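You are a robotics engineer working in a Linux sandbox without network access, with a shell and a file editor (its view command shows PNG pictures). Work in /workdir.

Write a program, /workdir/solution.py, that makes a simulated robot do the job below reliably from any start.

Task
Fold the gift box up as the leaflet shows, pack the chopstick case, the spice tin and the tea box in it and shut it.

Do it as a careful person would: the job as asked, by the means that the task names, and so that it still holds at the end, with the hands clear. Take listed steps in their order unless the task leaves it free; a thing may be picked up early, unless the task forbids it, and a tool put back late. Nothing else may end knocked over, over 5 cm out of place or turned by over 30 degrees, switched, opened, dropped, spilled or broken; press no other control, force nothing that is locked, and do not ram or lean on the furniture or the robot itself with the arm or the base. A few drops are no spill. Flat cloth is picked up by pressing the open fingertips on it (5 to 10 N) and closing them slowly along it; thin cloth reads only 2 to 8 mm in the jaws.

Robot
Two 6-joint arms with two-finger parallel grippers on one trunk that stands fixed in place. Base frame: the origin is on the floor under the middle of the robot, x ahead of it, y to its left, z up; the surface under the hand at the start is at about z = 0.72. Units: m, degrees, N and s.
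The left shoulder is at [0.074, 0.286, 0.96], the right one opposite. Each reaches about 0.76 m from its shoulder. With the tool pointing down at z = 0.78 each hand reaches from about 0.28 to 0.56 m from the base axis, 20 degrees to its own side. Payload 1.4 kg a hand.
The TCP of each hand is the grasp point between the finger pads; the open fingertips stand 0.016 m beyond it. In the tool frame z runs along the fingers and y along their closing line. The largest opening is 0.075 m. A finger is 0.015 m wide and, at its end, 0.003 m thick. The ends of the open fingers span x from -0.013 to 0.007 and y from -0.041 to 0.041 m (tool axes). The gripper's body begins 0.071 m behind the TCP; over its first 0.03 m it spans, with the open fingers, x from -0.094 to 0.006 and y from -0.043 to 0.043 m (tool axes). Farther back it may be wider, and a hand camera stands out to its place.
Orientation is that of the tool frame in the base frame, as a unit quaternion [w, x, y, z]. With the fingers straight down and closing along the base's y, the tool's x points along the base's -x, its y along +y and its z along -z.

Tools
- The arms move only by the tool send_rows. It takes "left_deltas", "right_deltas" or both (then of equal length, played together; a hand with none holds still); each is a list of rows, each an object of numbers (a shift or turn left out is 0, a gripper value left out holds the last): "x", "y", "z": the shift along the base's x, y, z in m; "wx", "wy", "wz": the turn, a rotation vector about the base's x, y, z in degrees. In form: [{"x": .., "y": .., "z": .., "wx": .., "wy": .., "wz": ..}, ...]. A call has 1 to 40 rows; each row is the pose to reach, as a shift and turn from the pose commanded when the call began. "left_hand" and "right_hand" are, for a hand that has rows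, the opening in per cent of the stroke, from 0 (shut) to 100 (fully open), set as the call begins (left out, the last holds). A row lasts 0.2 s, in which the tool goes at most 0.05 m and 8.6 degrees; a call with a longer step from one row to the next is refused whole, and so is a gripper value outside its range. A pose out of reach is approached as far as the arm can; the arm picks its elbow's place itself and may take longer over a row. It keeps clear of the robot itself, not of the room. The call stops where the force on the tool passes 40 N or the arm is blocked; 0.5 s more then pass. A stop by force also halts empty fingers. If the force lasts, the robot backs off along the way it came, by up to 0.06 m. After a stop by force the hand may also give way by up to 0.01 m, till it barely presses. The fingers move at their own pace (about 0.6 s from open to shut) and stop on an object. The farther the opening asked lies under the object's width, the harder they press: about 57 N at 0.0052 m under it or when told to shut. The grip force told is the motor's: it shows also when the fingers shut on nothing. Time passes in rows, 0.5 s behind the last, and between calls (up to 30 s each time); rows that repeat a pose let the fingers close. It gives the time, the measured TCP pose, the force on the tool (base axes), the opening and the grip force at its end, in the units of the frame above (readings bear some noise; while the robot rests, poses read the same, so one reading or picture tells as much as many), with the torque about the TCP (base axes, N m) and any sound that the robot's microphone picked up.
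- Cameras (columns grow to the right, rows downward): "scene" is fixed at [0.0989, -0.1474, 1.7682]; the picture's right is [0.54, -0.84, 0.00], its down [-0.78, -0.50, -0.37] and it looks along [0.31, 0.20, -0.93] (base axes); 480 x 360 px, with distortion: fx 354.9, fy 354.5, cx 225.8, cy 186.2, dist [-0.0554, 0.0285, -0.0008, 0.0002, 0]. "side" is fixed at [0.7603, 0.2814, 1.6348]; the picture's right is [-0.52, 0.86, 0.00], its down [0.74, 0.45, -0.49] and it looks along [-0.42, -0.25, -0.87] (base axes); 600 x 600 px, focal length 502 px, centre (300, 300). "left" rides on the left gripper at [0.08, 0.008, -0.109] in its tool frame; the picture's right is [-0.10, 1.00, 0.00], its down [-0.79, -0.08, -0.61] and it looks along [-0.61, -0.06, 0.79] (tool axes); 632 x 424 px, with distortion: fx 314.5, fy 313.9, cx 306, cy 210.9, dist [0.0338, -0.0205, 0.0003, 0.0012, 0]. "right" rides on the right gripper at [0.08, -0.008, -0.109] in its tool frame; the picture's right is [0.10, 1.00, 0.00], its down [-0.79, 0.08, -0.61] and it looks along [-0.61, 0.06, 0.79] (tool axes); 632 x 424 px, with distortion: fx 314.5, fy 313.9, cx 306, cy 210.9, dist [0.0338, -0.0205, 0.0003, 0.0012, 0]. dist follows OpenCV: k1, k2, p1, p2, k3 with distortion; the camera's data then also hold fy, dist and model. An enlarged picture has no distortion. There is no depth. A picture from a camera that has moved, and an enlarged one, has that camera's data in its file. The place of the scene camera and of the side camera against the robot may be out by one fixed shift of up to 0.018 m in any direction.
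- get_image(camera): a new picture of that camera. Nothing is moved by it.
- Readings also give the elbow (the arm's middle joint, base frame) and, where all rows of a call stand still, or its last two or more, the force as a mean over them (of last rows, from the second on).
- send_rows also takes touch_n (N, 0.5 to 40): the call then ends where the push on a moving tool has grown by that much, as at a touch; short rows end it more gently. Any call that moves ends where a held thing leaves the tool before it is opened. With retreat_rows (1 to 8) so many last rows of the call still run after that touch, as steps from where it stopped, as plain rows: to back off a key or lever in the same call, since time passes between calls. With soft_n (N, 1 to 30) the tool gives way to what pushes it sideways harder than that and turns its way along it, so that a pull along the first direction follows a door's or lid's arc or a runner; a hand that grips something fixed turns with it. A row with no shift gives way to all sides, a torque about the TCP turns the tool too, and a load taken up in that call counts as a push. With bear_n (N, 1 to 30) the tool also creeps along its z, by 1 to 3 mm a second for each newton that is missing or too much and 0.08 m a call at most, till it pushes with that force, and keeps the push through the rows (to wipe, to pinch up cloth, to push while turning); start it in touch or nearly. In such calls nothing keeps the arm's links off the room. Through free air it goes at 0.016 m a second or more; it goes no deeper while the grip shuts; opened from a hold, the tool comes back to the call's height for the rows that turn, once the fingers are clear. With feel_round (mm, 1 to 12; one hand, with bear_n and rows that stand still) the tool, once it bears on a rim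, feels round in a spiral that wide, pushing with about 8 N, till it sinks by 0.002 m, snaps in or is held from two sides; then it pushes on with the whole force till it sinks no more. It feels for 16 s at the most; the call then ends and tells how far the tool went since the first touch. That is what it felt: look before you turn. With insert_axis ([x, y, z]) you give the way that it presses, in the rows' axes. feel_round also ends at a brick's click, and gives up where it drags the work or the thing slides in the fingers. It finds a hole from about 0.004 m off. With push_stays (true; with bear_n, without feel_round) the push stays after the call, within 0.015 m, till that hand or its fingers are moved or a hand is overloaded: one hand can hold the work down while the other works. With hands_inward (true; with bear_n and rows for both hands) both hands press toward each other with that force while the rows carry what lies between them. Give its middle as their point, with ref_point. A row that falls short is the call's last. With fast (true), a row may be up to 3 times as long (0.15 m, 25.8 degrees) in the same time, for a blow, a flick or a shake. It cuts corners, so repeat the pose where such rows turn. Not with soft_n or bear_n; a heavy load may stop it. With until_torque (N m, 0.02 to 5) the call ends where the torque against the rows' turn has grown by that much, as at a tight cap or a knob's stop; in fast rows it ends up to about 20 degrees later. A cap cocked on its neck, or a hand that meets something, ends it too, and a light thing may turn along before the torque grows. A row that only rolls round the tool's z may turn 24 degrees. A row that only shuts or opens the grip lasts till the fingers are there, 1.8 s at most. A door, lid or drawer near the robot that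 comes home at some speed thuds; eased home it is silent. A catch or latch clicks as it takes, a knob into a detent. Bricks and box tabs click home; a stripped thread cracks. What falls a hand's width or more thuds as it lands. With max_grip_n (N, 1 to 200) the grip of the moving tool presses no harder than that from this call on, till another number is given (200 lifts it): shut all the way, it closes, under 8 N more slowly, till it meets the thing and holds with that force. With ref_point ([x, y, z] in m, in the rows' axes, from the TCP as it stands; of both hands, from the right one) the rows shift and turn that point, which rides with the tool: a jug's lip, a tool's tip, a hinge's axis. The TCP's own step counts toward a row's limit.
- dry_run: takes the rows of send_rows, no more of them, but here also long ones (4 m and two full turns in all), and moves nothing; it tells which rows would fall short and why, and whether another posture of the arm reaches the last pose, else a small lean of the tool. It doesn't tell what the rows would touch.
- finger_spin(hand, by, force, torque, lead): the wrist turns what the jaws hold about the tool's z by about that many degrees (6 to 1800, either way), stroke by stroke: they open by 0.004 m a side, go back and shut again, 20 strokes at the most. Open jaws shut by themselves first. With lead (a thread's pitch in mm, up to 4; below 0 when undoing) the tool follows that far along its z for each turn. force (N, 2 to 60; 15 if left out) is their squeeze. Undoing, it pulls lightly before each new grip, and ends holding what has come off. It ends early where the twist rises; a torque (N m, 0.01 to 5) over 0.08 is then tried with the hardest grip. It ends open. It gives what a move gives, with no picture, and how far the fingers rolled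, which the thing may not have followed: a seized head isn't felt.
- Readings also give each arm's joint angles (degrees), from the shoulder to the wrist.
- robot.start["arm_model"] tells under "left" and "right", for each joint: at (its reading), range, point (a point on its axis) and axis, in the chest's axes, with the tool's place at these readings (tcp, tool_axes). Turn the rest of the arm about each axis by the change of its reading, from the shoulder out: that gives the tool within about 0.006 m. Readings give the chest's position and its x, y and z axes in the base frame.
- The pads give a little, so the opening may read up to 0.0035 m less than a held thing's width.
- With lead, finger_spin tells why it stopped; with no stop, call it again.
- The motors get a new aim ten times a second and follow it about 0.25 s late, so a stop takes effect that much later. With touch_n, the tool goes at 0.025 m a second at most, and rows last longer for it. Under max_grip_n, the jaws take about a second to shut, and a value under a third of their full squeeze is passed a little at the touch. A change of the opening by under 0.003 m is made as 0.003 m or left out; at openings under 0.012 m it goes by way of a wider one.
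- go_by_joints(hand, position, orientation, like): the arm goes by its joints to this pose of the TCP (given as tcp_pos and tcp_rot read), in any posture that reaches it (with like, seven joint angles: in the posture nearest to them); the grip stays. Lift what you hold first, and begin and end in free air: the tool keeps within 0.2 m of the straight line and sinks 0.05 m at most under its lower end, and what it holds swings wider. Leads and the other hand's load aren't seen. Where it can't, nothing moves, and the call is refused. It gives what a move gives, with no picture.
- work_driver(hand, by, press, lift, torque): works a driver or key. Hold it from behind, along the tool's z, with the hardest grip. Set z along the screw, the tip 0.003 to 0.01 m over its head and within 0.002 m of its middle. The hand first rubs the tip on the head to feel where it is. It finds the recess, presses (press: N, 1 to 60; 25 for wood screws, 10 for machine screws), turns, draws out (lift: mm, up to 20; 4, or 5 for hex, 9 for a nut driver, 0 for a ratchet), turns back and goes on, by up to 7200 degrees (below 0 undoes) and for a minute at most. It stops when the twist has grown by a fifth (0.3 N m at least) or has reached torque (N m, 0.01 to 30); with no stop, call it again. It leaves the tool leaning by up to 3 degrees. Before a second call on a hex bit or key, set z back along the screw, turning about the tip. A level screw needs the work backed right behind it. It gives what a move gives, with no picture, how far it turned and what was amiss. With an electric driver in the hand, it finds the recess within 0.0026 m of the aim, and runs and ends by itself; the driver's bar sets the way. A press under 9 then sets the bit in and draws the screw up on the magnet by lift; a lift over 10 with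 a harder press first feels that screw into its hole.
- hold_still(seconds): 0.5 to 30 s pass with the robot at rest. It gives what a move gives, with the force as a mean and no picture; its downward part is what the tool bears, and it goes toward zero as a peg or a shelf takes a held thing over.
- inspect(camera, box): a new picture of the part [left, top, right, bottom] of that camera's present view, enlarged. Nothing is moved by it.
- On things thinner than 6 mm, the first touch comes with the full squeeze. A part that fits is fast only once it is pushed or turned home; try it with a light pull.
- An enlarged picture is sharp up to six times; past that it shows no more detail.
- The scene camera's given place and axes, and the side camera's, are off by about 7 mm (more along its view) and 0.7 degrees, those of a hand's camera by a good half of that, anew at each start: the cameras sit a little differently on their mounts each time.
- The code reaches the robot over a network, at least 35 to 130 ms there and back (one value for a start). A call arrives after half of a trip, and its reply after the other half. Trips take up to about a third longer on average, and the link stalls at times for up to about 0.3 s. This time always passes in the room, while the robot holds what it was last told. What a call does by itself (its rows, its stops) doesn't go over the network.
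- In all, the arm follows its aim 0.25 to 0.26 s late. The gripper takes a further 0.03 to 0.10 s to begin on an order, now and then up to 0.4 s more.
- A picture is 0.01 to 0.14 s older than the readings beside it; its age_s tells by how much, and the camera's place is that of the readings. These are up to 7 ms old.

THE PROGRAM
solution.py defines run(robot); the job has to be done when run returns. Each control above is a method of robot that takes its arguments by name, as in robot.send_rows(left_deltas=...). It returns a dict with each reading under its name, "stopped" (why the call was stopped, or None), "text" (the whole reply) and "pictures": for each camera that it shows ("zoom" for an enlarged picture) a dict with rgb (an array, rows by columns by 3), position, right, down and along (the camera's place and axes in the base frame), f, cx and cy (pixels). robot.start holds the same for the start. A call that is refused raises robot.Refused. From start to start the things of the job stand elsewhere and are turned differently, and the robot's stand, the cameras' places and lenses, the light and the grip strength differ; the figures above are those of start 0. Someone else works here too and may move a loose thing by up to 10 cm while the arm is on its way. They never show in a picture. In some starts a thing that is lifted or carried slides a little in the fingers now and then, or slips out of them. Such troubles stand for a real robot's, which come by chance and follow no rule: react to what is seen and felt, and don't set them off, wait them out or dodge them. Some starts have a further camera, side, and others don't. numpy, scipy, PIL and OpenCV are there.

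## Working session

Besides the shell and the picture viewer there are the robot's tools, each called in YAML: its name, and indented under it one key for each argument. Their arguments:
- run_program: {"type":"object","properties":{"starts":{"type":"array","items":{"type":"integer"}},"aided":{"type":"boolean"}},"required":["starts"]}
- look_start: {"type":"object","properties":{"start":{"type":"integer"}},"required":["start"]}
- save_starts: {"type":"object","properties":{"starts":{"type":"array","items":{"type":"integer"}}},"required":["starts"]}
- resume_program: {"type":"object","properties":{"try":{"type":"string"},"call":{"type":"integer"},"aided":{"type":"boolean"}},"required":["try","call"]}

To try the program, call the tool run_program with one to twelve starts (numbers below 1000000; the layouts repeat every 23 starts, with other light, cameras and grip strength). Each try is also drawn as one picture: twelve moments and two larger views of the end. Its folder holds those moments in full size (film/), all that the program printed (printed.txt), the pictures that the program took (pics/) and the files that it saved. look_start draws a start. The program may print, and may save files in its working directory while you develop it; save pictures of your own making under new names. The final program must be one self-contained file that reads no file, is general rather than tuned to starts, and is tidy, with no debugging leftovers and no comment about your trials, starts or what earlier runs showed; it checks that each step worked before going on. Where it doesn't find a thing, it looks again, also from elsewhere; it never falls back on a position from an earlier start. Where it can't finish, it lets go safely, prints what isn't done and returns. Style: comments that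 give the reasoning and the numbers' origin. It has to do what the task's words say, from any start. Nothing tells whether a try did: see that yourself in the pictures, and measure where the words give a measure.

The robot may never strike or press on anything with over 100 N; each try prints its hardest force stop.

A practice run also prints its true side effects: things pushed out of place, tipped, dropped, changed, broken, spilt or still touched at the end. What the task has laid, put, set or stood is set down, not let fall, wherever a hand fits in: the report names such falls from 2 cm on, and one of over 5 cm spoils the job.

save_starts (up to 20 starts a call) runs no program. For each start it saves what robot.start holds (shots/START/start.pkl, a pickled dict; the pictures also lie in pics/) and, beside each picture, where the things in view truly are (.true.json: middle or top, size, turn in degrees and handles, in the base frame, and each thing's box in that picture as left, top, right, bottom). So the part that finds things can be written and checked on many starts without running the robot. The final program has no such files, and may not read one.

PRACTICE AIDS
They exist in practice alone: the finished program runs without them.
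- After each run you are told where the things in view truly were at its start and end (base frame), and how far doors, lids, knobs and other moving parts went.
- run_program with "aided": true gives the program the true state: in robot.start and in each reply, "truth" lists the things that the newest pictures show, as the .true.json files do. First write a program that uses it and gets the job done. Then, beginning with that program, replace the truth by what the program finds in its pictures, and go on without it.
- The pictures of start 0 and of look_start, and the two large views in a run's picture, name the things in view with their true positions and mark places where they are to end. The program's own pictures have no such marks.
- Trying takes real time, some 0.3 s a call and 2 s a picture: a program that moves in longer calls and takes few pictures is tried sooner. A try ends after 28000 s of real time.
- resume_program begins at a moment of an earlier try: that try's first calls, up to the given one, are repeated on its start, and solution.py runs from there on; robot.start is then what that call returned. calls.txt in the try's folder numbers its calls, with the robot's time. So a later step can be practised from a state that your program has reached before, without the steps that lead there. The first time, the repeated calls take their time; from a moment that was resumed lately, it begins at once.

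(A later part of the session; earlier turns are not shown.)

```bash
cd /workdir; ls src src_108; wc src/*.py; cat src/mk; cat src/f; cat src/dbg.py
```

```text
src:
a_geometry.py
b
b_shapes.py
c_vision.py
d_arm.py
dbg.py
e_rig.py
ed.py
f
f_goods.py
fake.py
g_job.py
he
l
mk
off.py
s
sl
t1.py
t10.py
t11.py
t12.py
t13.py
t14.py
t15.py
t16.py
t2.py
t3.py
t4.py
t5.py
t6.py
t7.py
t8.py
t9.py
x.py
x2.py

src_108:
a_geometry.py
b
b_shapes.py
c_vision.py
d_arm.py
dbg.py
e_rig.py
ed.py
f
f_goods.py
fake.py
g_job.py
he
l
mk
off.py
s
sl
t1.py
t10.py
t11.py
t12.py
t13.py
t14.py
t15.py
t16.py
t2.py
t3.py
t4.py
t5.py
t6.py
t7.py
t8.py
t9.py
x.py
x2.py
   108    523   3269 src/a_geometry.py
   109    821   5939 src/b_shapes.py
   253   2074  14615 src/c_vision.py
   181   1391   9462 src/d_arm.py
   103   1081   7706 src/dbg.py
   366   2546  19669 src/e_rig.py
     7     34    518 src/ed.py
   185   1344  10436 src/f_goods.py
    14     50    757 src/fake.py
   496   2670  23698 src/g_job.py
    20    117   1634 src/off.py
    12     43   1032 src/t1.py
    14     39    974 src/t10.py
     9     41    623 src/t11.py
    10     35    718 src/t12.py
    16     79   1446 src/t13.py
     9     27    702 src/t14.py
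     8     35    365 src/t15.py
    11     78    911 src/t16.py
    21     92   1286 src/t2.py
    14    115    960 src/t3.py
    18    102   1244 src/t4.py
    31     97   1363 src/t5.py
    18     70   1299 src/t6.py
    10     54    672 src/t7.py
    19     52    952 src/t8.py
     6     28    419 src/t9.py
     8     76    760 src/x.py
     5     25    321 src/x2.py
  2081  13739 113750 total
#!/usr/bin/env python3
# mk [RUN_startN/cp_name] [last step] : writes x.py and builds.  env SHOW=a,b AID=1
import sys,os
A=lambda f,*x:'; '.join('g.%s(%s)'%(f,repr(v) if v else '') if os.environ.get('ONCE') else 'g.attempt(g.%s%s)'%(f,', %r'%v if v else '') for v in x or [0])
S=[('cal',A('survey')),('edges',A('edges')),('walls',A('walls')),('ears',A('ears',-1,1)),('side',A('side',1)),('sides',A('side',-1)),('pack',A('pack','spice tin','tea box','chopstick case')),('wings',A('wing',1,-1)),('tuck',A('tuck')),('shut',A('shut'))]
specs=[x.split('/') for x in sys.argv[1:] if '/' in x]; last=([x for x in sys.argv[1:] if '/' not in x] or ['shut'])[0]; specs=[(x+[last])[:3] for x in specs]
L=['SHOW = %r'%os.environ.get('SHOW','').split(','),'STEPS = %r'%S,'@guarded','def run(robot):','    g, first, last = '+('resume(robot, %r)'%specs if specs else 'fresh(robot), None, %r'%last),'    N = [None] + [n for n, _ in STEPS]','    for n, c in STEPS[N.index(first):N.index(last)]: exec(c); checkpoint(g, n)']
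open('/workdir/src/x.py','w').write(os.environ.get('PRE','')+'\n'+'\n'.join(L)+'\n'); os.system('/workdir/src/b')
#!/usr/bin/env python3
# dry run of the built solution.py on a kinematic stand-in with blank pictures: catches typos and unreachable poses
import os,sys; os.makedirs(D:='/tmp/f'+(sys.argv[1:] or ['4'])[0],exist_ok=True); os.chdir(D)
if os.path.exists('out.txt'): os.remove('out.txt')
exec(open('/workdir/solution.py').read())
class Fake:
    class Refused(Exception): pass
    start = pickle.load(open('/workdir/shots/%s/start.pkl' % (sys.argv[1:] or [4])[0], 'rb'))
    def send_rows(s, **k): return dict(stopped=None, text='left_ heard: click, click')
    def get_image(s, camera, box=None): return dict(text='', pictures={'zoom': s.start['pictures'][camera]})
    inspect = get_image
@wrap(Rig, 'play')
def _(g, inner, rows, o):
    inner(g, rows, o)
    for a in rows:
        a.q = a.goal.copy()
        if a.hand + '_hand' in o: a.width = o[a.hand + '_hand'] * .00075
def fit(views, thing, *a, _fit=fit, **k):
    T = [v.T for v in views]; n = len(_fit(views, thing, *a, **k).information)
    for v, t in zip(views, T): v.T = t
    t = thing.posed(); t.points = 200; t.share = .9; t.information = np.eye(n) * 1e8; return t
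def search(views, thing, half, *a, _s=search, **k):
    r = _s(views, thing, half, *a, **k); return r if half[0] > .2 else (thing, .8)
if os.path.exists('/workdir/src/fake.py'): exec(open('/workdir/src/fake.py').read())
t0 = time.time(); run(Fake())
builtins.print(*open('out.txt').read().splitlines()[-1:], 'cpu %.0f' % (time.time() - t0), D)
import builtins, os, sys, pickle, time
np.set_printoptions(precision=1, suppress=True, linewidth=200)
def log(*a):
    s = ' '.join('%.2f' % x if isinstance(x, (float, np.floating)) else str(x) for x in a)
    with open('out.txt', 'a') as f: builtins.print(' '.join(s.split()).replace('[ ', '['), file=f)
print = log
Rig.calls = 0; Rig.align = None; Rig.true = {}; Rig.clock = 0
def truth(r):
    return {t['name'].replace('gift box ', ''): t for t in r.get('truth') or []}
def short(n):
    return ''.join(w[0] for w in n.split()) if ' ' in n else n
def true_box(T):
    b = T['gift box']; yaw = rad(b['yaw'])
    ref = {'front wall': (0, -.056), 'back wall': (0, .056), 'left outer wall': (-.0907, 0), 'right outer wall': (.0907, 0)}
    P = np.array([(0, 0)] + [ref[n] for n in ref if n in T]); Q = np.array([b['centre'][:2]] + [T[n]['pivot'][:2] for n in ref if n in T])
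    p = (P - P.mean(0)) @ [1, 1j]; q = (Q - Q.mean(0)) @ [1, 1j]
    R = rotm([0, 0, deg(np.angle((q * p.conj()).sum() + .004 * np.exp(1j * yaw)))])
    return pose([*(Q - P @ R[:2, :2].T).mean(0), 0.72], R)
def angles(T):
    s = ' '.join('%s=%.0f' % (short(n), t['now']) for n, t in sorted(T.items()) if abs(t.get('now', 0)) > 1.5 and not (n != 'back wall' and abs(t['now'] - 90) < 2.5 and n.split()[-1] in ('ear', 'top', 'wall')))
    b = T.get('gift box')
    return s + (' | box %d %d %d' % (b['centre'][0] * 1e3, b['centre'][1] * 1e3, b['yaw']) + (' tilt %d' % b['tilt'] if b['tilt'] else '') if b else '')
def wrap(cls, name):
    def deco(f):
        inner = getattr(cls, name); setattr(cls, name, lambda g, *a, **k: f(g, inner, *a, **k))
    return deco
@wrap(Rig, 'call')
def _(g, inner, control, **k):
    Rig.last = g; r = inner(g, control, **k); g.calls += 1; g.clock = r.get('time_s', g.clock)
    if r.get('pictures'): g.true = truth(r)
    else:
        for a in g.both: a.felt = r.get(a.hand + '_ft_force', (0, 0, 0))
        extra = [l[:150] for l in r['text'].split('\n') if not l.startswith(('time_s', 'left_', 'right_', 'chest', 'left joints allow', 'right joints allow', 'stops so far'))]
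        if extra: log('!%d' % g.calls, *extra)
        if r['stopped'] and 'force' in r['stopped'] and g.box.T is not None: say(g, 'STOP', cam='side', size=.5, at=(0, -.03, .08))
    return r
@wrap(Rig, 'view')
def _(g, inner, camera, r):
    v = inner(g, camera, r); f = sys._getframe(3)
    if camera == 'scene': g.seen = g.true
    e = dict(tag=f.f_code.co_name, cam=camera, n=g.calls, pic=next(iter(r['pictures'].values())), T=v.T, wood=g.wood[camera], spheres=[a.spheres(a.q, a.width) for a in g.both], tips=[a.tip for a in g.both],
             truth=g.true, align=g.align, box=(g.box.T, dict(g.box.angle)), items={n: i.T for n, i in g.items.items()})
    with open('log%02d.pkl' % (g.calls // 50), 'ab') as f: pickle.dump(e, f)
    return v
def miss(g, T, truly, period=360):
    E = inv(g.align @ truly) @ T; return np.r_[E[:2, 3] * 1e3, (rotv(E)[2] + period / 2) % period - period / 2]
@wrap(Rig, 'locate')
def _(g, inner, hinges=(), hands=(), **k):
    g.box.__dict__.setdefault('points', 0); g.box.__dict__.setdefault('share', 0)
    try: return inner(g, hinges, hands, **k)
    finally:
        b = g.box; T = g.seen
        if g.align is None and 'gift box' in T: g.align = b.T @ inv(true_box(T))
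        log('#%d locate' % g.calls, b.points, b.share, 'err', miss(g, b.T, true_box(T)) if 'gift box' in T else np.r_[b.T[:2, 3] * 1e3, rotv(b.T)[2]].round(), *['%s %.0f' % (short(n), b.angle[n]) + ('/%.0f' % T[n]['now'] if n in T else '') for n in PANELS if n in hinges or n in T and abs(T[n]['now'] - b.angle[n]) > (5 if b.angle[n] else 12)])
def say(g, tag, size=.42, cam='scene', at=(0, .03, .04)):
    s = ''; B = g.box.T
    for a in g.both:
        if gap(a.wanted, a.park)[0] > .02: s += ' %s %s e%s' % (a.hand[0].upper(), (apply(inv(B), a.tip[:3, 3]) * 1e3).round().astype(int), (B[:3, :3].T @ (a.tip - a.wanted)[:3, 3] * 1e3).round().astype(int)) + (' w%.0f' % (a.width * 1e3)) * int(a.width > .001) + (' f%s q%s' % ((B[:3, :3].T @ a.felt).round().astype(int), a.q.round().astype(int)) if 'force' in SHOW else '')
    if size and (tag == 'STOP' or sys._getframe(1).f_code.co_name in SHOW):
        v = g.scene if cam == 'scene' or g.side_view is None else g.side_view; p = apply(B, at); u = v.project(p); h = v.f[0] * size / norm(p - v.T[:3, 3]) / 2 * v.size / v.size[1]
        r = g.call('inspect', camera='scene' if v is g.scene else 'side', box=np.r_[np.maximum(u - h, 0), np.minimum(u + h, v.size)].astype(int).tolist()); s += ' | ' + angles(g.true)
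        with open('log%02d.pkl' % (g.calls // 50), 'ab') as f: pickle.dump(dict(tag=tag, n=g.calls, pic=r['pictures']['zoom']), f)
    log('#%d' % g.calls, tag, s)
SHOW = ()
def pack(o):
    if isinstance(o, Solid): return ('Solid', o.name, o.T, o.angle)
    if isinstance(o, (Arm, Chain, View)): return ('obj', type(o).__name__, pack(o.__dict__))
    return {k: pack(v) for k, v in o.items() if k not in ('robot', 'both', 'moving')} if isinstance(o, dict) else o
def unpack(o):
    if isinstance(o, tuple) and o and isinstance(o[0], str):
        if o[0] == 'Solid':
            s = (Item(o[1]) if o[1] in GOODS else Solid(o[1], PANELS, 1.6, 0.)).posed(*o[2:]); s.points = 0; s.share = 0.; return s
        if o[0] == 'obj':
            c = globals()[o[1]]; x = c.__new__(c); x.__dict__.update(unpack(o[2])); return x
    return {k: unpack(v) for k, v in o.items()} if isinstance(o, dict) else o
def checkpoint(g, name):
    pickle.dump(pack(g.__dict__), open('cp_%s.pkl' % name, 'wb')); log('CHECKPOINT', name, g.calls, 't=%.0f' % g.clock, time.strftime('%H:%M:%S'))
def restore(robot, path):
    g = Job.__new__(Job); g.__dict__.update(unpack(pickle.load(open('/workdir/runs/' + path, 'rb')))); g.robot = robot; g.moving = []; g.__dict__.setdefault('doubts', ()); 'locked' in g.__dict__ or g.__dict__.update(heard=[], locked={s for s in SIDE if g.box.angle[SIDE[s] + ' inner wall'] > 80}); g.both = tuple(g.arm.values()); return g
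def fresh(robot):
    g = Job(robot); p = robot.start['pictures'].get('side'); g.side_view = p and View(p); return g
def guarded(f):
    def run(robot):
        try: f(robot)
        except Exception:
            import traceback; log([(f.name, f.lineno) for f in traceback.extract_tb(sys.exc_info()[2])][1:], repr(sys.exc_info()[1]))
        with contextlib.suppress(Exception): 'stay' in SHOW or Rig.last.withdraw()
    return run

def item_error(g, it):
    t = g.seen.get(it.name)
    return miss(g, it.T, pose(t['centre'], rotm(t['yaw'] * UP)), 180).round() if t and g.align is not None else (it.T[:2, 3] * 1e3).round()
def closeup(g, a, tag, half=40):
    v = View(g.robot.start['pictures'][a.hand]) if False else None
    p = apply(inv(a.eye), (0, 0, 0)); u = np.array([310, 211]) + 314 * p[:2] / p[2]
    r = g.call('inspect', camera=a.hand, box=np.r_[u - (1.5 * half, half), u + (1.5 * half, half)].astype(int).tolist())
    with open('log%02d.pkl' % (g.calls // 50), 'ab') as f: pickle.dump(dict(tag=tag, n=g.calls, pic=r['pictures']['zoom']), f)
    say(g, tag + ' ' + angles(g.true) + ' f%s' % (g.box.T[:3, :3].T @ a.felt).round(), 0)
def resume(robot, specs):
    import glob
    r = robot.start if 'left_joint angles' in robot.start else robot.hold_still(seconds=.5); q = np.r_[r['left_joint angles'], r['right_joint angles']]
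    G = [(restore(robot, p[14:]), name, last) for run, name, last in specs for p in glob.glob('/workdir/runs/%s/cp_%s.pkl' % (run + '_start*' * ('_' not in run), name))]
    g, name, last = min(G, key=lambda o: norm(np.r_[o[0].arm[-1].q, o[0].arm[1].q] - np.delete(q, (2, 9))) + abs(o[0].clock - r['time_s']) / 10); g.calls += r is not robot.start; return g, name, last
```

```bash
cd /workdir; cat src/a_geometry.py src/b_shapes.py
```

```text
"""Fold the gift box, pack the chopstick case, the spice tin and the tea box in it, and shut it.

The leaflet's order is: front and back wall up, the four ears in, each side wall up and rolled over its ears till
its two tabs click, then the lid's wings and tuck flap, and the lid down. The items go in once the walls are locked.

Three things shape the program:
* The hands lie some mm and up to 6 degrees from where they are read, and the scene camera up to 18 mm. So the flat
  box, whose outline is known, serves as a target that brings both arms and the cameras into one frame.
* The joints are soft and the force readings are mostly friction. So a force is not felt for: it is set, by
  commanding each joint beyond its place by torque over stiffness.
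* A crease keeps only about half of its fold. So each panel is folded far past the angle at which it is to stand.

Units are m, degrees, N and s; numbers that go through mm() or Job.at() are mm. A pose is a 4 x 4 matrix. The box's
frame has its origin under the middle of its base, x along its length, y toward the lid and z up.
"""
import contextlib
import copy
import heapq
import itertools
import re

import cv2
import numpy as np
from scipy import ndimage
from scipy.optimize import least_squares
from scipy.spatial import ConvexHull, cKDTree
from scipy.spatial.transform import Rotation

rad, deg, norm = np.radians, np.degrees, np.linalg.norm
UP = np.array([0, 0, 1.])
TABLE = .72    # height of the table top, from the robot's description
STROKE = .075  # largest opening of the jaws, likewise


class Failed(Exception):
    """A step did not work."""


# ---------------------------------------------------------------------------------------------------------- geometry

def vec(*v):
    """A vector; coordinates that are left out are 0."""
    return np.array(v + (0,) * (3 - len(v)), float)


def mm(*v):
    return vec(*v) / 1e3


def unit(v):
    return np.asarray(v, float) / (norm(v, axis=-1, keepdims=True) + 1e-12)


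def cos_sin(degrees):
    return np.cos(rad(degrees)), np.sin(rad(degrees))


def rotm(degrees):
    """The matrix of a rotation vector."""
    return cv2.Rodrigues(rad(np.asarray(degrees, float)))[0]


def rotv(R):
    """The rotation vector of a matrix or pose."""
    return deg(Rotation.from_matrix(R[:3, :3]).as_rotvec())


def axes(z, x):
    """The rotation with this z axis whose x axis comes nearest to x."""
    z = unit(z)
    x = unit(x - z * np.dot(x, z))
    return np.column_stack([x, np.cross(z, x), z])


def pose(p, R=np.eye(3)):
    T = np.eye(4)
    T[:3, :3], T[:3, 3] = R, p
    return T


def turn(point, axis, degrees):
    """The motion that turns about an axis through a point."""
    R = rotm(np.multiply(axis, degrees))
    return pose(point - R @ point, R)


def inv(T):
    return pose(-T[:3, :3].T @ T[:3, 3], T[:3, :3].T)


def apply(T, p):
    return np.asarray(p, float) @ T[:3, :3].T + T[:3, 3]


def blend(A, B, t):
    """The pose at the share t of the way from A to B."""
    return pose(A[:3, 3] + t * (B - A)[:3, 3], rotm(t * rotv(B @ inv(A))) @ A[:3, :3])


def gap(A, B):
    """Distance and angle between two poses."""
    return norm((A - B)[:3, 3]), norm(rotv(A @ inv(B)))


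def raised(T, height):
    return pose(height * UP) @ T


# ------------------------------------------------------------------------------------------------ the things' shapes

def mirrored(half):
    """An outline from its right half."""
    return half + [(-x, y) for x, y in half[::-1] if x]


SIDE = {-1: 'left', 1: 'right'}
ENDS = 'front', 'back'

# The box's cutting pattern in mm, measured on the flat card. For each panel: the panel that it hangs on, the way
# that it points from that hinge, and its outline.
PANELS = {
    'base': (None, (0, 0), mirrored([(90.7, -56), (90.7, 56)])),
    'front wall': ('base', (0, -1), mirrored([(0, -107), (5, -108.2), (9, -111.7), (11, -117.6), (88.4, -117.6),
                                              (88.4, -56)])),
    'back wall': ('base', (0, 1), mirrored([(88.4, 56), (88.4, 117.9)])),
    'lid': ('back wall', (0, 1), mirrored([(82.6, 117.9), (82.6, 227.6)])),
    'tuck flap': ('lid', (0, 1), mirrored([(78.6, 227.6), (78.6, 261), (76.9, 269.3), (72.2, 276.4), (65, 281.1),
                                           (56.6, 282.8)]))}
PANELS.update({
    f'{side} {name}': (parent, (s, 0), [(s * x, y) for x, y in outline][::s])
    for s, side in SIDE.items() for name, parent, outline in (
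        ('front ear', 'front wall',
         [(88.4, -115.8), (116, -114), (140, -100.3), (140, -63), (137, -58.7), (88.4, -58.5)]),
        ('back ear', 'back wall', [(88.4, 58.5), (137, 58.7), (140, 63), (140, 100.3), (116, 114), (88.4, 115.8)]),
        ('outer wall', 'base', [(90.7, -56.3), (152.7, -56.6), (152.7, 56.6), (90.7, 56.3)]),
        ('wall top', f'{side} outer wall', [(152.7, -53.7), (157.6, -53.7), (157.6, 53.7), (152.7, 53.7)]),
        ('inner wall', f'{side} wall top', [(157.6, -53.7), (218, -50.5), (218, 50.5), (157.6, 53.7)]),
        ('lid wing', 'lid', [(82.6, 119.5), (95, 122.3), (102.8, 126.4), (109.6, 131.5), (117.5, 139.4),
                             (124.6, 148.3), (131, 157), (136, 166), (136, 203), (82.6, 222)]))})
CARD = 1.6  # the card's thickness in mm

# Length, width and height of the items in mm. They are red, yellow and green.
GOODS = {'chopstick case': (130, 28, 17), 'spice tin': (70, 44, 18), 'tea box': (80, 46, 18)}


class Solid:
    """Flat panels joined by hinges. T is its pose, None until it has been seen; angle tells how each is folded."""

    def __init__(self, name, panels, thick, angle):
        self.name, self.panels, self.thick = name, panels, thick / 1e3
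        self.T, self.angle = None, dict.fromkeys(panels, angle)
        self.points, self.share, self.information = 0, 0, None  # how well it was seen, as told by fit()
        outlines = [np.array(outline) / 1e3 for _, _, outline in panels.values()]
        self.corners = [np.c_[outline, [self.thick / 2] * len(outline)] for outline in outlines]
        self.hulls = [ConvexHull(outline).equations for outline in outlines]
        # Points every 4 mm along the edges are for seeing it, points every 10 mm on the faces for keeping clear.
        rim, skin = [], []
        for k, corners in enumerate(self.corners):
            for a, b in zip(corners, np.roll(corners, -1, 0)):
                n = int(norm(b - a) / .004)
                rim += [(k, a + (b - a) * (i + .5) / n, np.cross(unit(b - a), UP)) for i in range(n)]
            xs, ys, zs = [np.linspace(c.min(), c.max(), int(np.ptp(c) / .01) + 2) for c in corners.T]
            skin += [(k, (x, y, zs[0])) for x in xs for y in ys]
        self.rim, self.skin = ([np.array(column) for column in zip(*rows)] for rows in (rim, skin))
        # An edge with no panel beyond it is a cut. Unlike a crease, it shows the card's pale core.
        beyond = self.rim[1] + .0005 * self.rim[2]
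        self.cut = ~np.any([self.within(hull, beyond) for hull in self.hulls], 0)

    @staticmethod
    def within(hull, points):
        return (points[:, :2] @ hull[:, :2].T + hull[:, 2]).max(1) < 0

    def posed(self, T=None, angles=()):
        """A copy with another pose, other hinge angles or both."""
        other = copy.copy(self)
        other.T, other.angle = self.T if T is None else T, {**self.angle, **dict(angles)}
        return other

    def frames(self):
        """For each panel, the pose that takes it from the flat pattern to its place."""
        frames = {}
        for name, (parent, out, outline) in self.panels.items():
            hinge = mm(*out) * min(np.dot(outline, out)) + self.thick / 2 * UP
            frames[name] = frames.get(parent, self.T) @ turn(hinge, (out[1], -out[0], 0), self.angle[name])
        return frames

    def place(self, panels, points):
        """Where points of the pattern are, given the number of each one's panel."""
        F = np.array(list(self.frames().values()))[panels]
        return np.einsum('nij,nj->ni', F[:, :3, :3], points) + F[:, :3, 3]

    def cloud(self):
        return self.place(*self.skin)

    def hit(self, eye, rays):
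        """How far along each ray, in its own lengths, the first panel is met."""
        first = np.full(len(rays), np.inf)
        for F, hull in zip(self.frames().values(), self.hulls):
            origin, way = apply(inv(F), eye), rays @ F[:3, :3]
            t = (self.thick / 2 - origin[2]) / (way[:, 2] + 1e-12)
            first = np.where((t > 0) & (t < first) & self.within(hull, origin + t[:, None] * way), t, first)
        return first


class Item(Solid):
    """A block: a top face with four sides folded down from it. T lies in the middle of the top."""

    def __init__(self, name):
        x, y, h = np.multiply(GOODS[name], (.5, .5, 1))
        panels = {'top': (None, (0, 0), mirrored([(x, -y), (x, y)]))}
        for s in (-1, 1):
            panels['end', s] = ('top', (s, 0), s * np.array([(x, -y), (x + h, -y), (x + h, y), (x, y)]))
            panels['flank', s] = ('top', (0, s), s * np.array(mirrored([(x, y), (x, y + h)])))
        super().__init__(name, panels, 0, -90)
        self.length, self.width, self.height = mm(*GOODS[name])
```

```bash
cd /workdir; cat src/c_vision.py src/d_arm.py
```

```text
# ------------------------------------------------------------------------------------------------------------ seeing

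class View:
    """A picture and the pose T of its camera (x right, y down, z along). clear is 0 where an arm is in the way."""

    def __init__(self, picture):
        self.rgb = cv2.GaussianBlur(picture['rgb'].astype('f4'), (0, 0), .8)  # takes out the grain
        self.size = np.array(self.rgb.shape[1::-1])
        self.T = pose(picture['position'], axes(picture['along'], picture['right']))
        self.f = np.array([picture['f'], picture.get('fy', picture['f'])])
        self.centre = np.array([picture['cx'], picture['cy']]) - .5  # array indices count from a pixel's middle
        self.dist = np.asarray(picture.get('dist', np.zeros(5)), float)
        self.clear = np.ones(self.rgb.shape[:2], 'f4')
        self.warmth = self.tint = self.red = None

    def project(self, points, T=None):
        """OpenCV's lens model, capped so that points far outside the picture don't fold back into it."""
        X = apply(inv(self.T if T is None else T), points)
        x, y = (X[..., i] / np.maximum(X[..., 2], 1e-3) for i in (0, 1))
        r = np.minimum(x * x + y * y, 2)
        k1, k2, p1, p2, _ = self.dist
        k, xy = 1 + k1 * r + k2 * r * r, np.clip(2 * x * y, -2, 2)
        return self.centre + self.f * np.stack([x * k + p1 * xy + p2 * (r + 2 * np.minimum(x * x, 2)),
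                                                y * k + p2 * xy + p1 * (r + 2 * np.minimum(y * y, 2))], -1)

    def rays(self, pixels):
        flat = cv2.undistortPoints(((pixels - self.centre) / self.f).reshape(-1, 1, 2), np.eye(3), self.dist)
        return unit(np.c_[flat[:, 0], np.ones(len(flat))]) @ self.T[:3, :3].T

    @staticmethod
    def at(image, pixels):
        """The image's values between pixels; 0 outside it."""
        return ndimage.map_coordinates(image, [pixels[..., 1], pixels[..., 0]], order=1, output='f4')

    def wood(self):
        """The table's colour in this camera: the median of what is clearly redder than blue in front of the robot."""
        pixels = self.project(table_grid(vec(.55, 0, TABLE), (.25, .45), .01))
        colours = np.stack([self.at(self.rgb[..., i], pixels) for i in range(3)], -1)
        colours = colours[colours[..., 0] > 1.6 * colours[..., 2] + 5]
        if len(colours) < 50:
            raise Failed('the table is not in view')
        return np.median(colours, 0)

    def balance(self, wood):
        """Take out the camera's brightness and cast by giving the wood its usual colour, and make three maps.

        warmth is below 0 on the blue card, .25 on the tea box, .45 on wood and over .5 on the tin. tint is 0 both on
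        wood and on grey, so glare keeps its sign: below -.06 on the case, over .03 on the tin and the tea box. Being
        ratios, neither minds shadow. red is linear in the light, so a blurred edge lies where it is steepest.
        """
        r, g, b = cv2.split((self.rgb * (1, .67, .37) / wood).astype('f4'))
        self.warmth = (r - b) / (r + b + .05)
        self.tint = (g - .476 * r - .524 * b) / (r + g + b + .15)
        self.red = r - .5 * b

    def hide(self, centres, radii):
        """Mark what an arm's spheres cover."""
        ring = np.transpose(cos_sin(np.arange(0, 360, 30)))
        for centre, radius in zip(centres, radii):
            if apply(inv(self.T), centre)[2] > radius + .015:
                across = axes(centre - self.T[:3, 3], self.T[:3, 0])[:, :2]
                outline = self.project(centre + radius * ring @ across.T)
                cv2.fillPoly(self.clear, [np.clip(outline, -9999, 9999).astype('i4')], 0)

    def colour(self, thing):
        """From 1, where a pixel has this thing's colour (see balance), to -1, where it surely has not."""
        if not isinstance(thing, Item):
            return np.interp(self.warmth, (-.15, .02, .15, .3), (1, 0, 0, -1))
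        if thing.name == 'chopstick case':
            level = np.where(self.warmth > .1, np.interp(self.tint, (-.09, -.02), (1, -1)), -1)
        else:
            own = (-1, -.3, -.3, 1) if thing.name == 'spice tin' else (1, 1, 1, -.3)
            level = np.minimum(np.interp(self.tint + .1 * np.maximum(self.warmth - .6, 0), (.01, .045), (-1, 1)),
                               np.interp(self.warmth, (.1, .15, .415, .425), own))
        # Closing by 5 mm fills in the lettering on the labels.
        stroke = 2 * round(.0025 * self.f[0] / norm((self.T - thing.T)[:3, 3])) + 1
        return cv2.morphologyEx(level, cv2.MORPH_CLOSE, np.ones((stroke, stroke)))

    def find_edges(self, thing, pixels, normals, outline, reach):
        """Along each normal, within reach: how many pixels off the thing's colour ends, and whether it does.

        The lines are sampled every half pixel. Colours are compared 3 pixels to either side, beyond the blur.
        """
        steps = np.arange(-reach - 3, reach + 3.1, .5)
        lines = pixels[:, None] + steps[:, None] * normals[:, None]
        if isinstance(thing, Item):
            level = -self.at(self.colour(thing), lines)
            valid = (level[:, :-12] < .2) & (level[:, 12:] > .5)
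        else:
            # Beyond the outline lies wood. A cut in front of more card is only a thin pale line.
            level, warmth = self.at(self.red, lines), self.at(self.warmth, lines)
            inner, outer = warmth[:, :-12], warmth[:, 12:]
            valid = (inner < 0) & np.where(outline[:, None], outer > .15, warmth[:, 8:-4] > inner + .05)
        # Take the steepest rise, the nearer the better, and place it by a parabola through three samples.
        slope, steps = level[:, 7:-5] - level[:, 5:-7], steps[6:-6]
        peak = slope >= ndimage.maximum_filter1d(slope, 3, mode='constant', cval=np.inf)
        score = slope * (valid & peak) * (1 - .5 * (steps / reach) ** 2)
        best = np.clip(score.argmax(1), 1, len(steps) - 2)
        a, b, c = (slope[np.arange(len(best)), best + i] for i in (-1, 0, 1))
        return steps[best] + np.clip((a - c) / np.minimum(a - 2 * b + c, -1e-9), -2, 2) / 4, score.max(1) > .006

    def edges(self, thing, screen=None):
        """The edge points of thing that neither it, an arm nor the solid screen hides.

        Gives for each its panel, its place in the pattern, its pixel, its normal and whether it is on the outline.
        """
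        (panels, points, outward), eye = thing.rim, self.T[:3, 3]
        P = thing.place(panels, points)
        out, face = ((thing.place(panels, points + d) - P) for d in (outward, UP))
        facing, front = ((unit(eye - P) * d).sum(1) for d in (out, face))
        pixels = self.project(P)
        along = unit(self.project(P + 1e-3 * np.cross(face, out)) - pixels)
        normals = along[:, ::-1] * (-1, 1) * np.sign(front)[:, None]
        inner = P - .0015 * out - eye
        seen = (thing.hit(eye, inner) > 1 - 1e-6) & (self.at(self.clear, pixels) > .99) & (abs(front) > .05)
        if screen:
            seen &= screen.hit(eye, P + .003 * (out + UP) - eye) > 1
        # On the outline, rays just beyond the edge and 2 mm farther out both miss the thing.
        outline = np.isinf(thing.hit(eye, self.rays(pixels + 1.5 * normals))) & np.isinf(
            thing.hit(eye, self.rays(pixels + (3 + .002 * self.f[0] / norm(inner, axis=1))[:, None] * normals)))
        use = seen & (outline | thing.cut & (facing > .3) & (thing.thick > 0))
        # The blue ends at the face that is turned to the camera, half a card's thickness off the panel's middle.
        points = points + np.outer(np.sign(front) * ~(outline & (facing > 0)), thing.thick / 2 * UP)
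        panels, points = panels[use], points[use]
        return panels, points, self.project(thing.place(panels, points)), normals[use], outline[use]


def table_grid(centre, half, step):
    """A level grid of points that reaches half[0] along x and half[1] along y to either side of centre."""
    x, y = (np.arange(-round(h / step), round(h / step) + 1) * step for h in half)
    return centre + np.stack(np.meshgrid(x, y, 0, indexing='ij'), -1)[:, :, 0]


def search(views, thing, half, yaws, step=.003, screen=None):
    """Slide and turn thing over the table to where it covers most of its colour. Gives it and that mean colour.

    Each picture and the thing's silhouette are cast on a level plane, where sliding is a plain correlation.
    """
    centre = thing.T[:3, 3]
    faces = [apply(F, corners) for F, corners in zip(thing.frames().values(), thing.corners)]
    size = round(1.2 * norm(np.vstack(faces) - centre, axis=1).max() / step) + 4
    grid = table_grid(centre, np.add(half, size * step), step)
    maps = [view.at(view.colour(thing) * view.clear, view.project(grid)) for view in views]
    for view, seen in zip(views, maps):
        if screen:
            seen *= screen.hit(view.T[:3, 3], grid.reshape(-1, 3) - view.T[:3, 3]).reshape(seen.shape) > 1
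    best = -np.inf, None
    for yaw in yaws:
        spin, total = turn(centre, UP, yaw), 0
        for view, seen in zip(views, maps):
            eye, shadow = view.T[:3, 3], np.zeros((2 * size + 1,) * 2, 'f4')
            for face in faces:
                rays = apply(spin, face) - eye
                cast = eye - centre + rays * (centre[2] - eye[2]) / np.minimum(rays[:, 2:], -.01)
                cv2.fillPoly(shadow, [np.round(cast[:, 1::-1] / step + size).astype('i4')], 1)
            total = total + cv2.matchTemplate(seen, shadow, cv2.TM_CCORR) / shadow.sum()
        i, j = np.unravel_index(total.argmax(), total.shape)
        if total[i, j] > best[0]:
            best = total[i, j], pose(grid[i + size, j + size] - centre) @ spin @ thing.T
    return thing.posed(best[1]), best[0]


def scan(views, box, ranges):
    """The box with those of the guessed hinge angles that the pictures bear out best.

    Edge points that show count for a guess, less .4 for each that should, so that neither hiding an edge nor showing
    many pays. So does each 5 mm cell of card that the guess covers, and each cell of wood counts against it.
    """
    cards = [view.colour(box) * view.clear / (.005 * view.f[0] / norm((view.T - box.T)[:3, 3])) ** 2 for view in views]

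    def agreement(other):
        total = 0
        for view, card in zip(views, cards):
            _, _, pixels, normals, outline = view.edges(other)
            offset, found = view.find_edges(other, pixels, normals, outline, 4)
            shadow = np.zeros_like(view.clear)
            for F, corners in zip(other.frames().values(), other.corners):
                cv2.fillPoly(shadow, [view.project(apply(F, corners)).round().astype('i4')], 1)
            total += found @ (1 - (offset / 6) ** 2) - .4 * outline.sum() + (shadow * card).sum()
        return total

    guesses = (dict(zip(ranges, angles)) for angles in itertools.product(*ranges.values()))
    return max(box, *(box.posed(angles=angles) for angles in guesses), key=agreement)


def fit(views, thing, reaches, loose=(.02, .02, 0, 0, 0, 10), hinges=(), camera=(0,) * 6, screen=None):
    """Pull the model's edges onto those in the pictures, looking ever fewer pixels (reaches) to either side.

    loose and camera tell by how much the thing and the camera may be off, as a shift and a turn; 0 holds that
    coordinate. The named hinges may be off by some 5 degrees. The model that comes back tells how many edge points
    lie within 2 pixels, their share of its outline, and the information matrix of what was free.
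    """
    spread = np.r_[camera, loose, [5] * len(hinges)]
    free, mounts = np.flatnonzero(spread), [view.T for view in views]

    def model(x):
        d = np.zeros(len(spread))
        d[free] = x * spread[free]
        angles = {name: thing.angle[name] + change for name, change in zip(hinges, d[12:])}
        return thing.posed(thing.T @ pose(d[6:9], rotm(d[9:12])), angles), pose(d[:3], rotm(d[3:6]))

    x = np.zeros(len(free))
    for reach in reaches:
        now, nudge = model(x)
        probes = [model(x + 1e-3 * e) for e in np.eye(len(x))]
        rows = []
        for view, mount in zip(views, mounts):
            view.T = mount @ nudge
            panels, points, pixels, normals, outline = view.edges(now, screen)
            J = np.stack([((view.project(other.place(panels, points), mount @ shift) - pixels) * normals).sum(1)
                          for other, shift in probes], 1) * 1e3
            rows.append((J, outline, *view.find_edges(now, pixels, normals, outline, reach)))
        J, outline, offset, found = map(np.concatenate, zip(*rows))
        # Reweighted least squares. The prior counts tenfold, as the errors of neighbouring points go together.
        change, noise = 0 * x, max(reach / 4, .7)
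        for _ in range(8):
            weight = found / noise ** 2 / (1 + ((offset - J @ change) / noise) ** 2) ** (1 if reach > 12 else 2)
            information = J.T @ (J * weight[:, None])
            change = np.linalg.solve(information + 10 * np.eye(len(x)), J.T @ (weight * offset) - 10 * x)
        x = x + change
    now, nudge = model(x)
    for view, mount in zip(views, mounts):
        view.T = mount @ nudge
    good = found & (abs(offset - J @ change) < 2)
    now.points, now.share = good.sum(), good[outline].sum() / max(outline.sum(), 1)
    now.information = information / np.outer(spread[free], spread[free])
    return now


def table_bounds(view):
    """Least x, least y and greatest y of the table top, which stands square to the robot.

    An edge is a line along most of which the wood gives way to something a fifth darker: the floor. Where none
    shows, the table is trusted only as far as wood is seen.
    """
    grid = table_grid(vec(.4, 0, TABLE), (.32, .85), .004)
    pixels = view.project(grid)
    light = np.log(np.maximum(view.at(view.red, pixels), 0) + .05)
    usable = view.at(view.clear, pixels) > .99
    wood = usable & (view.at(view.warmth, pixels) > .3)
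    x, y = grid[:, 0, 0], grid[0, :, 1]
    bounds = []
    for axis, way, allowed, band in ((0, 3, x < .42, abs(y) < .4), (1, 3, y < -.3, x > .36), (1, -3, y > .3, x > .36)):
        valid = np.roll(wood, -way, axis) & np.roll(usable, way, axis)
        drop = valid & (np.roll(light, -way, axis) - np.roll(light, way, axis) > .25)
        count, hits = (np.compress(band, m, 1 - axis).sum(1 - axis) for m in (valid, drop))
        share = ndimage.uniform_filter1d(hits / (count + 10), 5) * allowed
        places = (x, y)[axis]
        seen = places[count > 10]
        bounds.append(places[share.argmax()] if share.max() > .5 else seen.min() if way > 0 else seen.max())
    return bounds


# ----------------------------------------------------------------------------------------------------------- one arm

class Chain:
    """Kinematics of one arm, from the robot's arm_model. Of the seven joints listed there, the third is fixed."""
    LIVE = [0, 1, 3, 4, 5, 6]

    def __init__(self, start, hand):
        model, chest = start['arm_model'][hand], np.array(start['chest position'])
        self.at, self.range, self.point, self.axis = (
            np.array(model[key], float)[self.LIVE] for key in ('at', 'range', 'point', 'axis'))
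        self.point, self.axis = self.point + chest, unit(self.axis)
        self.range[2, 0] = 18  # with less bend the elbow is all but straight, and may flip
        x, _, z = np.array(model['tool_axes'])
        self.tool = pose(model['tcp'] + chest, axes(z, x))

    def links(self, q):
        """The TCP's pose, and a point on and the direction of each joint's axis."""
        T, points, directions = np.eye(4), [], []
        for point, axis, angle in zip(self.point, self.axis, q - self.at):
            points.append(apply(T, point))
            directions.append(T[:3, :3] @ axis)
            T = T @ turn(point, axis, angle)
        return T @ self.tool, np.array(points), np.array(directions)

    def jacobian(self, q):
        T, points, directions = self.links(q)
        return T, np.vstack([np.cross(directions, T[:3, 3] - points).T, directions.T])

    def solve(self, goal, q, zero):
        """The joints for a pose, by damped least squares from q on, and what is left to go (a radian as 0.2 m).

        zero shifts the joints' ranges; a joint that runs into its limit is taken out of the step.
        """
        scale, (low, high) = np.array([1, 1, 1, .2, .2, .2]), self.range.T + zero
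        for _ in range(40):
            T, J = self.jacobian(q)
            error = np.r_[(goal - T)[:3, 3], rad(rotv(goal @ inv(T)))] * scale
            if norm(error) < 2e-4:
                break
            J = J * scale[:, None]
            for _ in range(2):
                step = deg(J.T @ np.linalg.solve(J @ J.T + 1e-4 * np.eye(6), error))
                J = J * np.where(step > 0, q < high, q > low)
            if abs(step).max() < .005:
                break
            q = np.clip(q + step * min(1, 25 / abs(step).max()), low, high)
        return q, norm(error)


TIP = pose(.016 * UP)  # hand poses are those of the fingertips, which stand 16 mm beyond the TCP

# The joints of this type of arm, from shoulder to wrist. The first four rows are identified from how a joint's
# reading trails its command, the last two from how the hand's camera moves against the readings.
STIFF = rad([80, 80, 80, 15, 10, 10])           # N m for each degree between command and reading
RUB = np.array([.4, .62, .62, .8, .8, 1])       # degrees by which friction holds a joint back,
RUB_LOAD = np.array([0, .09, .08, .3, 1.1, 0])  # and so many more for each N m of weight on it
SAG = np.array([0, -.2, -.12, -.08, 0, 0])      # degrees of command that make up for a steady droop
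FLEX = np.array([0, .065, .03, .45, .9, 0])     # degrees for each N m that it bends unseen by the reading
LASH = np.array([.18, .09, .03, .05, .1, .11])  # half its backlash in degrees

SWEEP = np.array([1, 1, .8, .6, .5, .75])  # weighs a degree of each joint by how much of the arm it swings


class Arm:
    """One arm; s is 1 for the right and -1 for the left.

    q holds the joints as read, goal the joints as wanted, and sent the TCP pose last commanded. way tells in which
    sense each joint last moved, force the force and torque that the hand is set to exert. load is the item in the
    jaws, posed in the fingertips' frame, and source the hand's pose where it was taken.
    """
    # cal holds the errors of the six joints' zeros, then of the arm's base and of the camera's mount, each as a shift
    # in mm and a turn. The spreads follow the tolerances in the robot's description; the base pitches under the arm.
    GUESS = np.array([0.] * 6 + [0, 0, 0, 0, -.9, 0] + [0] * 6)
    SPREAD = np.array([1, 1, 1, 4, 3, 3] + [20, 20, 15, .4, .4, 1] + [3, 3, 4, .4, .4, .4])

    def __init__(self, start, s):
        self.s, self.hand = s, SIDE[s]
        self.chain = Chain(start, self.hand)
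        self.cal, self.sights = self.GUESS.copy(), []
        self.way, self.force = np.zeros(6), np.zeros(6)
        self.read(start)
        self.sent, self.goal = self.tcp, self.q
        self.mount = inv(self.tcp @ TIP) @ View(start['pictures'][self.hand]).T
        # Parked, the hand waits beside its shoulder, clear of the work and of the scene camera's view of it.
        self.park = pose((.25, -.5 * s, .93), axes((.2, .25 * s, -1), vec(-.8, -s)))
        self.load = self.source = None

    def read(self, reply):
        w, x, y, z = reply[self.hand + '_tcp_rot']
        self.tcp = pose(reply[self.hand + '_tcp_pos'], Rotation.from_quat([x, y, z, w]).as_matrix())
        self.q = np.array(reply[self.hand + '_joint angles'])[Chain.LIVE]
        self.width = reply[self.hand + '_grip_width']

    def weight(self, q):
        """Gravity's torque on each joint. The links' masses are estimates; FLEX and RUB_LOAD are scaled to them."""
        T, P, A = self.chain.links(q)
        centres = np.array([P[0], (P[1] + P[2]) / 2, (P[2] + P[3]) / 2, P[4], P[5], apply(T, mm(-35, 0, -85))])
        masses = np.array([0, 1.3, .9, .45, .35, .6])
        lever = np.array([masses[j:] @ (centres[j:] - P[j]) for j in range(6)])
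        return 9.81 * (lever[:, 0] * A[:, 1] - lever[:, 1] * A[:, 0])

    @property
    def base(self):
        """The pose that takes the arm's own frame to the common one."""
        return pose(self.cal[6:9] / 1e3) @ turn(self.chain.point[0], self.cal[9:12], 1)

    @property
    def eye(self):
        """The camera's pose in the fingertips' frame."""
        return self.mount @ pose(self.cal[12:15] / 1e3, rotm(self.cal[15:]))

    def tip_at(self, q, way=0):
        """Where the fingertips truly are when the joints read q."""
        return self.base @ self.chain.links(q + self.cal[:6] + FLEX * self.weight(q) - LASH * way)[0] @ TIP

    @property
    def tip(self):
        return self.tip_at(self.q, self.way)

    @property
    def wanted(self):
        return self.tip_at(self.goal)

    @property
    def parked(self):
        return gap(self.wanted, self.park)[0] < .01

    @property
    def laden(self):
        """Whether the load is still in the jaws. The pads give by up to 3.5 mm, so 6 mm less means that it is gone."""
        return self.load is not None and self.width > self.load.width - .006

    def outward(self, point):
        """The level line from the arm's base to a point."""
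        return (point - apply(self.base, self.chain.point[0])) * (1, 1, 0)

    def solve(self, T, near=(35, 45, 80, 50, 90, 0)):
        """The inverse of tip_at, and its error. near picks the posture: unless given, elbow up and hand down."""
        zero = self.cal[:6]
        q, error = self.chain.solve(inv(self.base) @ T @ inv(TIP), near + zero, zero)
        return q - zero - FLEX * self.weight(q), error

    def room(self, T):
        """Degrees to the nearest joint limit at this pose; -1 if it is out of reach."""
        q, error = self.solve(T)
        return -1 if error > 1e-3 else min((q - self.chain.range[:, 0]).min(), (self.chain.range[:, 1] - q).min())

    def spheres(self, q, width):
        """Centres and radii of spheres that cover the arm; the first twelve are the fingers.

        The hand's (x, y, z, radius in mm from the fingertips) follow the gripper's given sizes and its outline: two
        triangular fingers, the body, its motor, and the camera on its stalk.
        """
        T, P, A = self.chain.links(q + self.cal[:6])
        w = width * 500
        jaw = [(-2, w + 1, -7, 8), (-9, w + 2, -24, 14), (-8, w + 6, -48, 15), (-36, w + 6, -50, 16),
               (-55, w + 8, -66, 18), (-12, w + 8, -68, 18)] + [(x, 25 + w / 2, -88, 22) for x in (-14, -44, -74)]
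        hand = np.array([(x, s * y, z, r) for x, y, z, r in jaw for s in (-1, 1)]
                        + [(-14, 0, -88, 22), (-44, 0, -120, 32), (-44, 0, -160, 34), (85, 0, -132, 26)]
                        + [(x, 0, -138, 14) for x in (5, 30, 55)]) / 1e3
        motor = A[4] * np.sign(A[4] @ np.cross(P[4] - P[3], np.cross(UP, P[3] - P[0])))  # sticks out of the wrist
        links = np.vstack([np.linspace(P[4] + .06 * motor, P[4], 3), (P[3] + P[4]) / 2,
                           np.linspace(P[3], P[2], 6), np.linspace(P[2], P[1], 6)[1:4]])
        return (np.vstack([apply(self.base @ T @ TIP, hand[:, :3]), apply(self.base, links)]),
                np.r_[hand[:, 3], [.04] * len(links)])

    def calibrate(self):
        """Fit the arm's errors to its sights of the flat box. Gives each sight's misfit in standard deviations."""
        def misfit(cal):
            self.cal = cal
            errors, base, eye = [(cal - self.GUESS) / self.SPREAD], self.base, TIP @ self.eye
            for q, T, weights in self.sights:
                E = inv(T) @ base @ self.chain.links(q + cal[:6])[0] @ eye
                e = weights @ np.r_[E[:3, 3], rotv(E)]
                errors.append(e / (1 + e @ e / 30) ** .25)  # so that one false sight can't spoil the rest
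            return np.concatenate(errors)

        best = least_squares(misfit, self.cal, method='lm', xtol=1e-4, ftol=1e-4).x
        return norm(misfit(best)[18:].reshape(-1, 6), axis=1)
```

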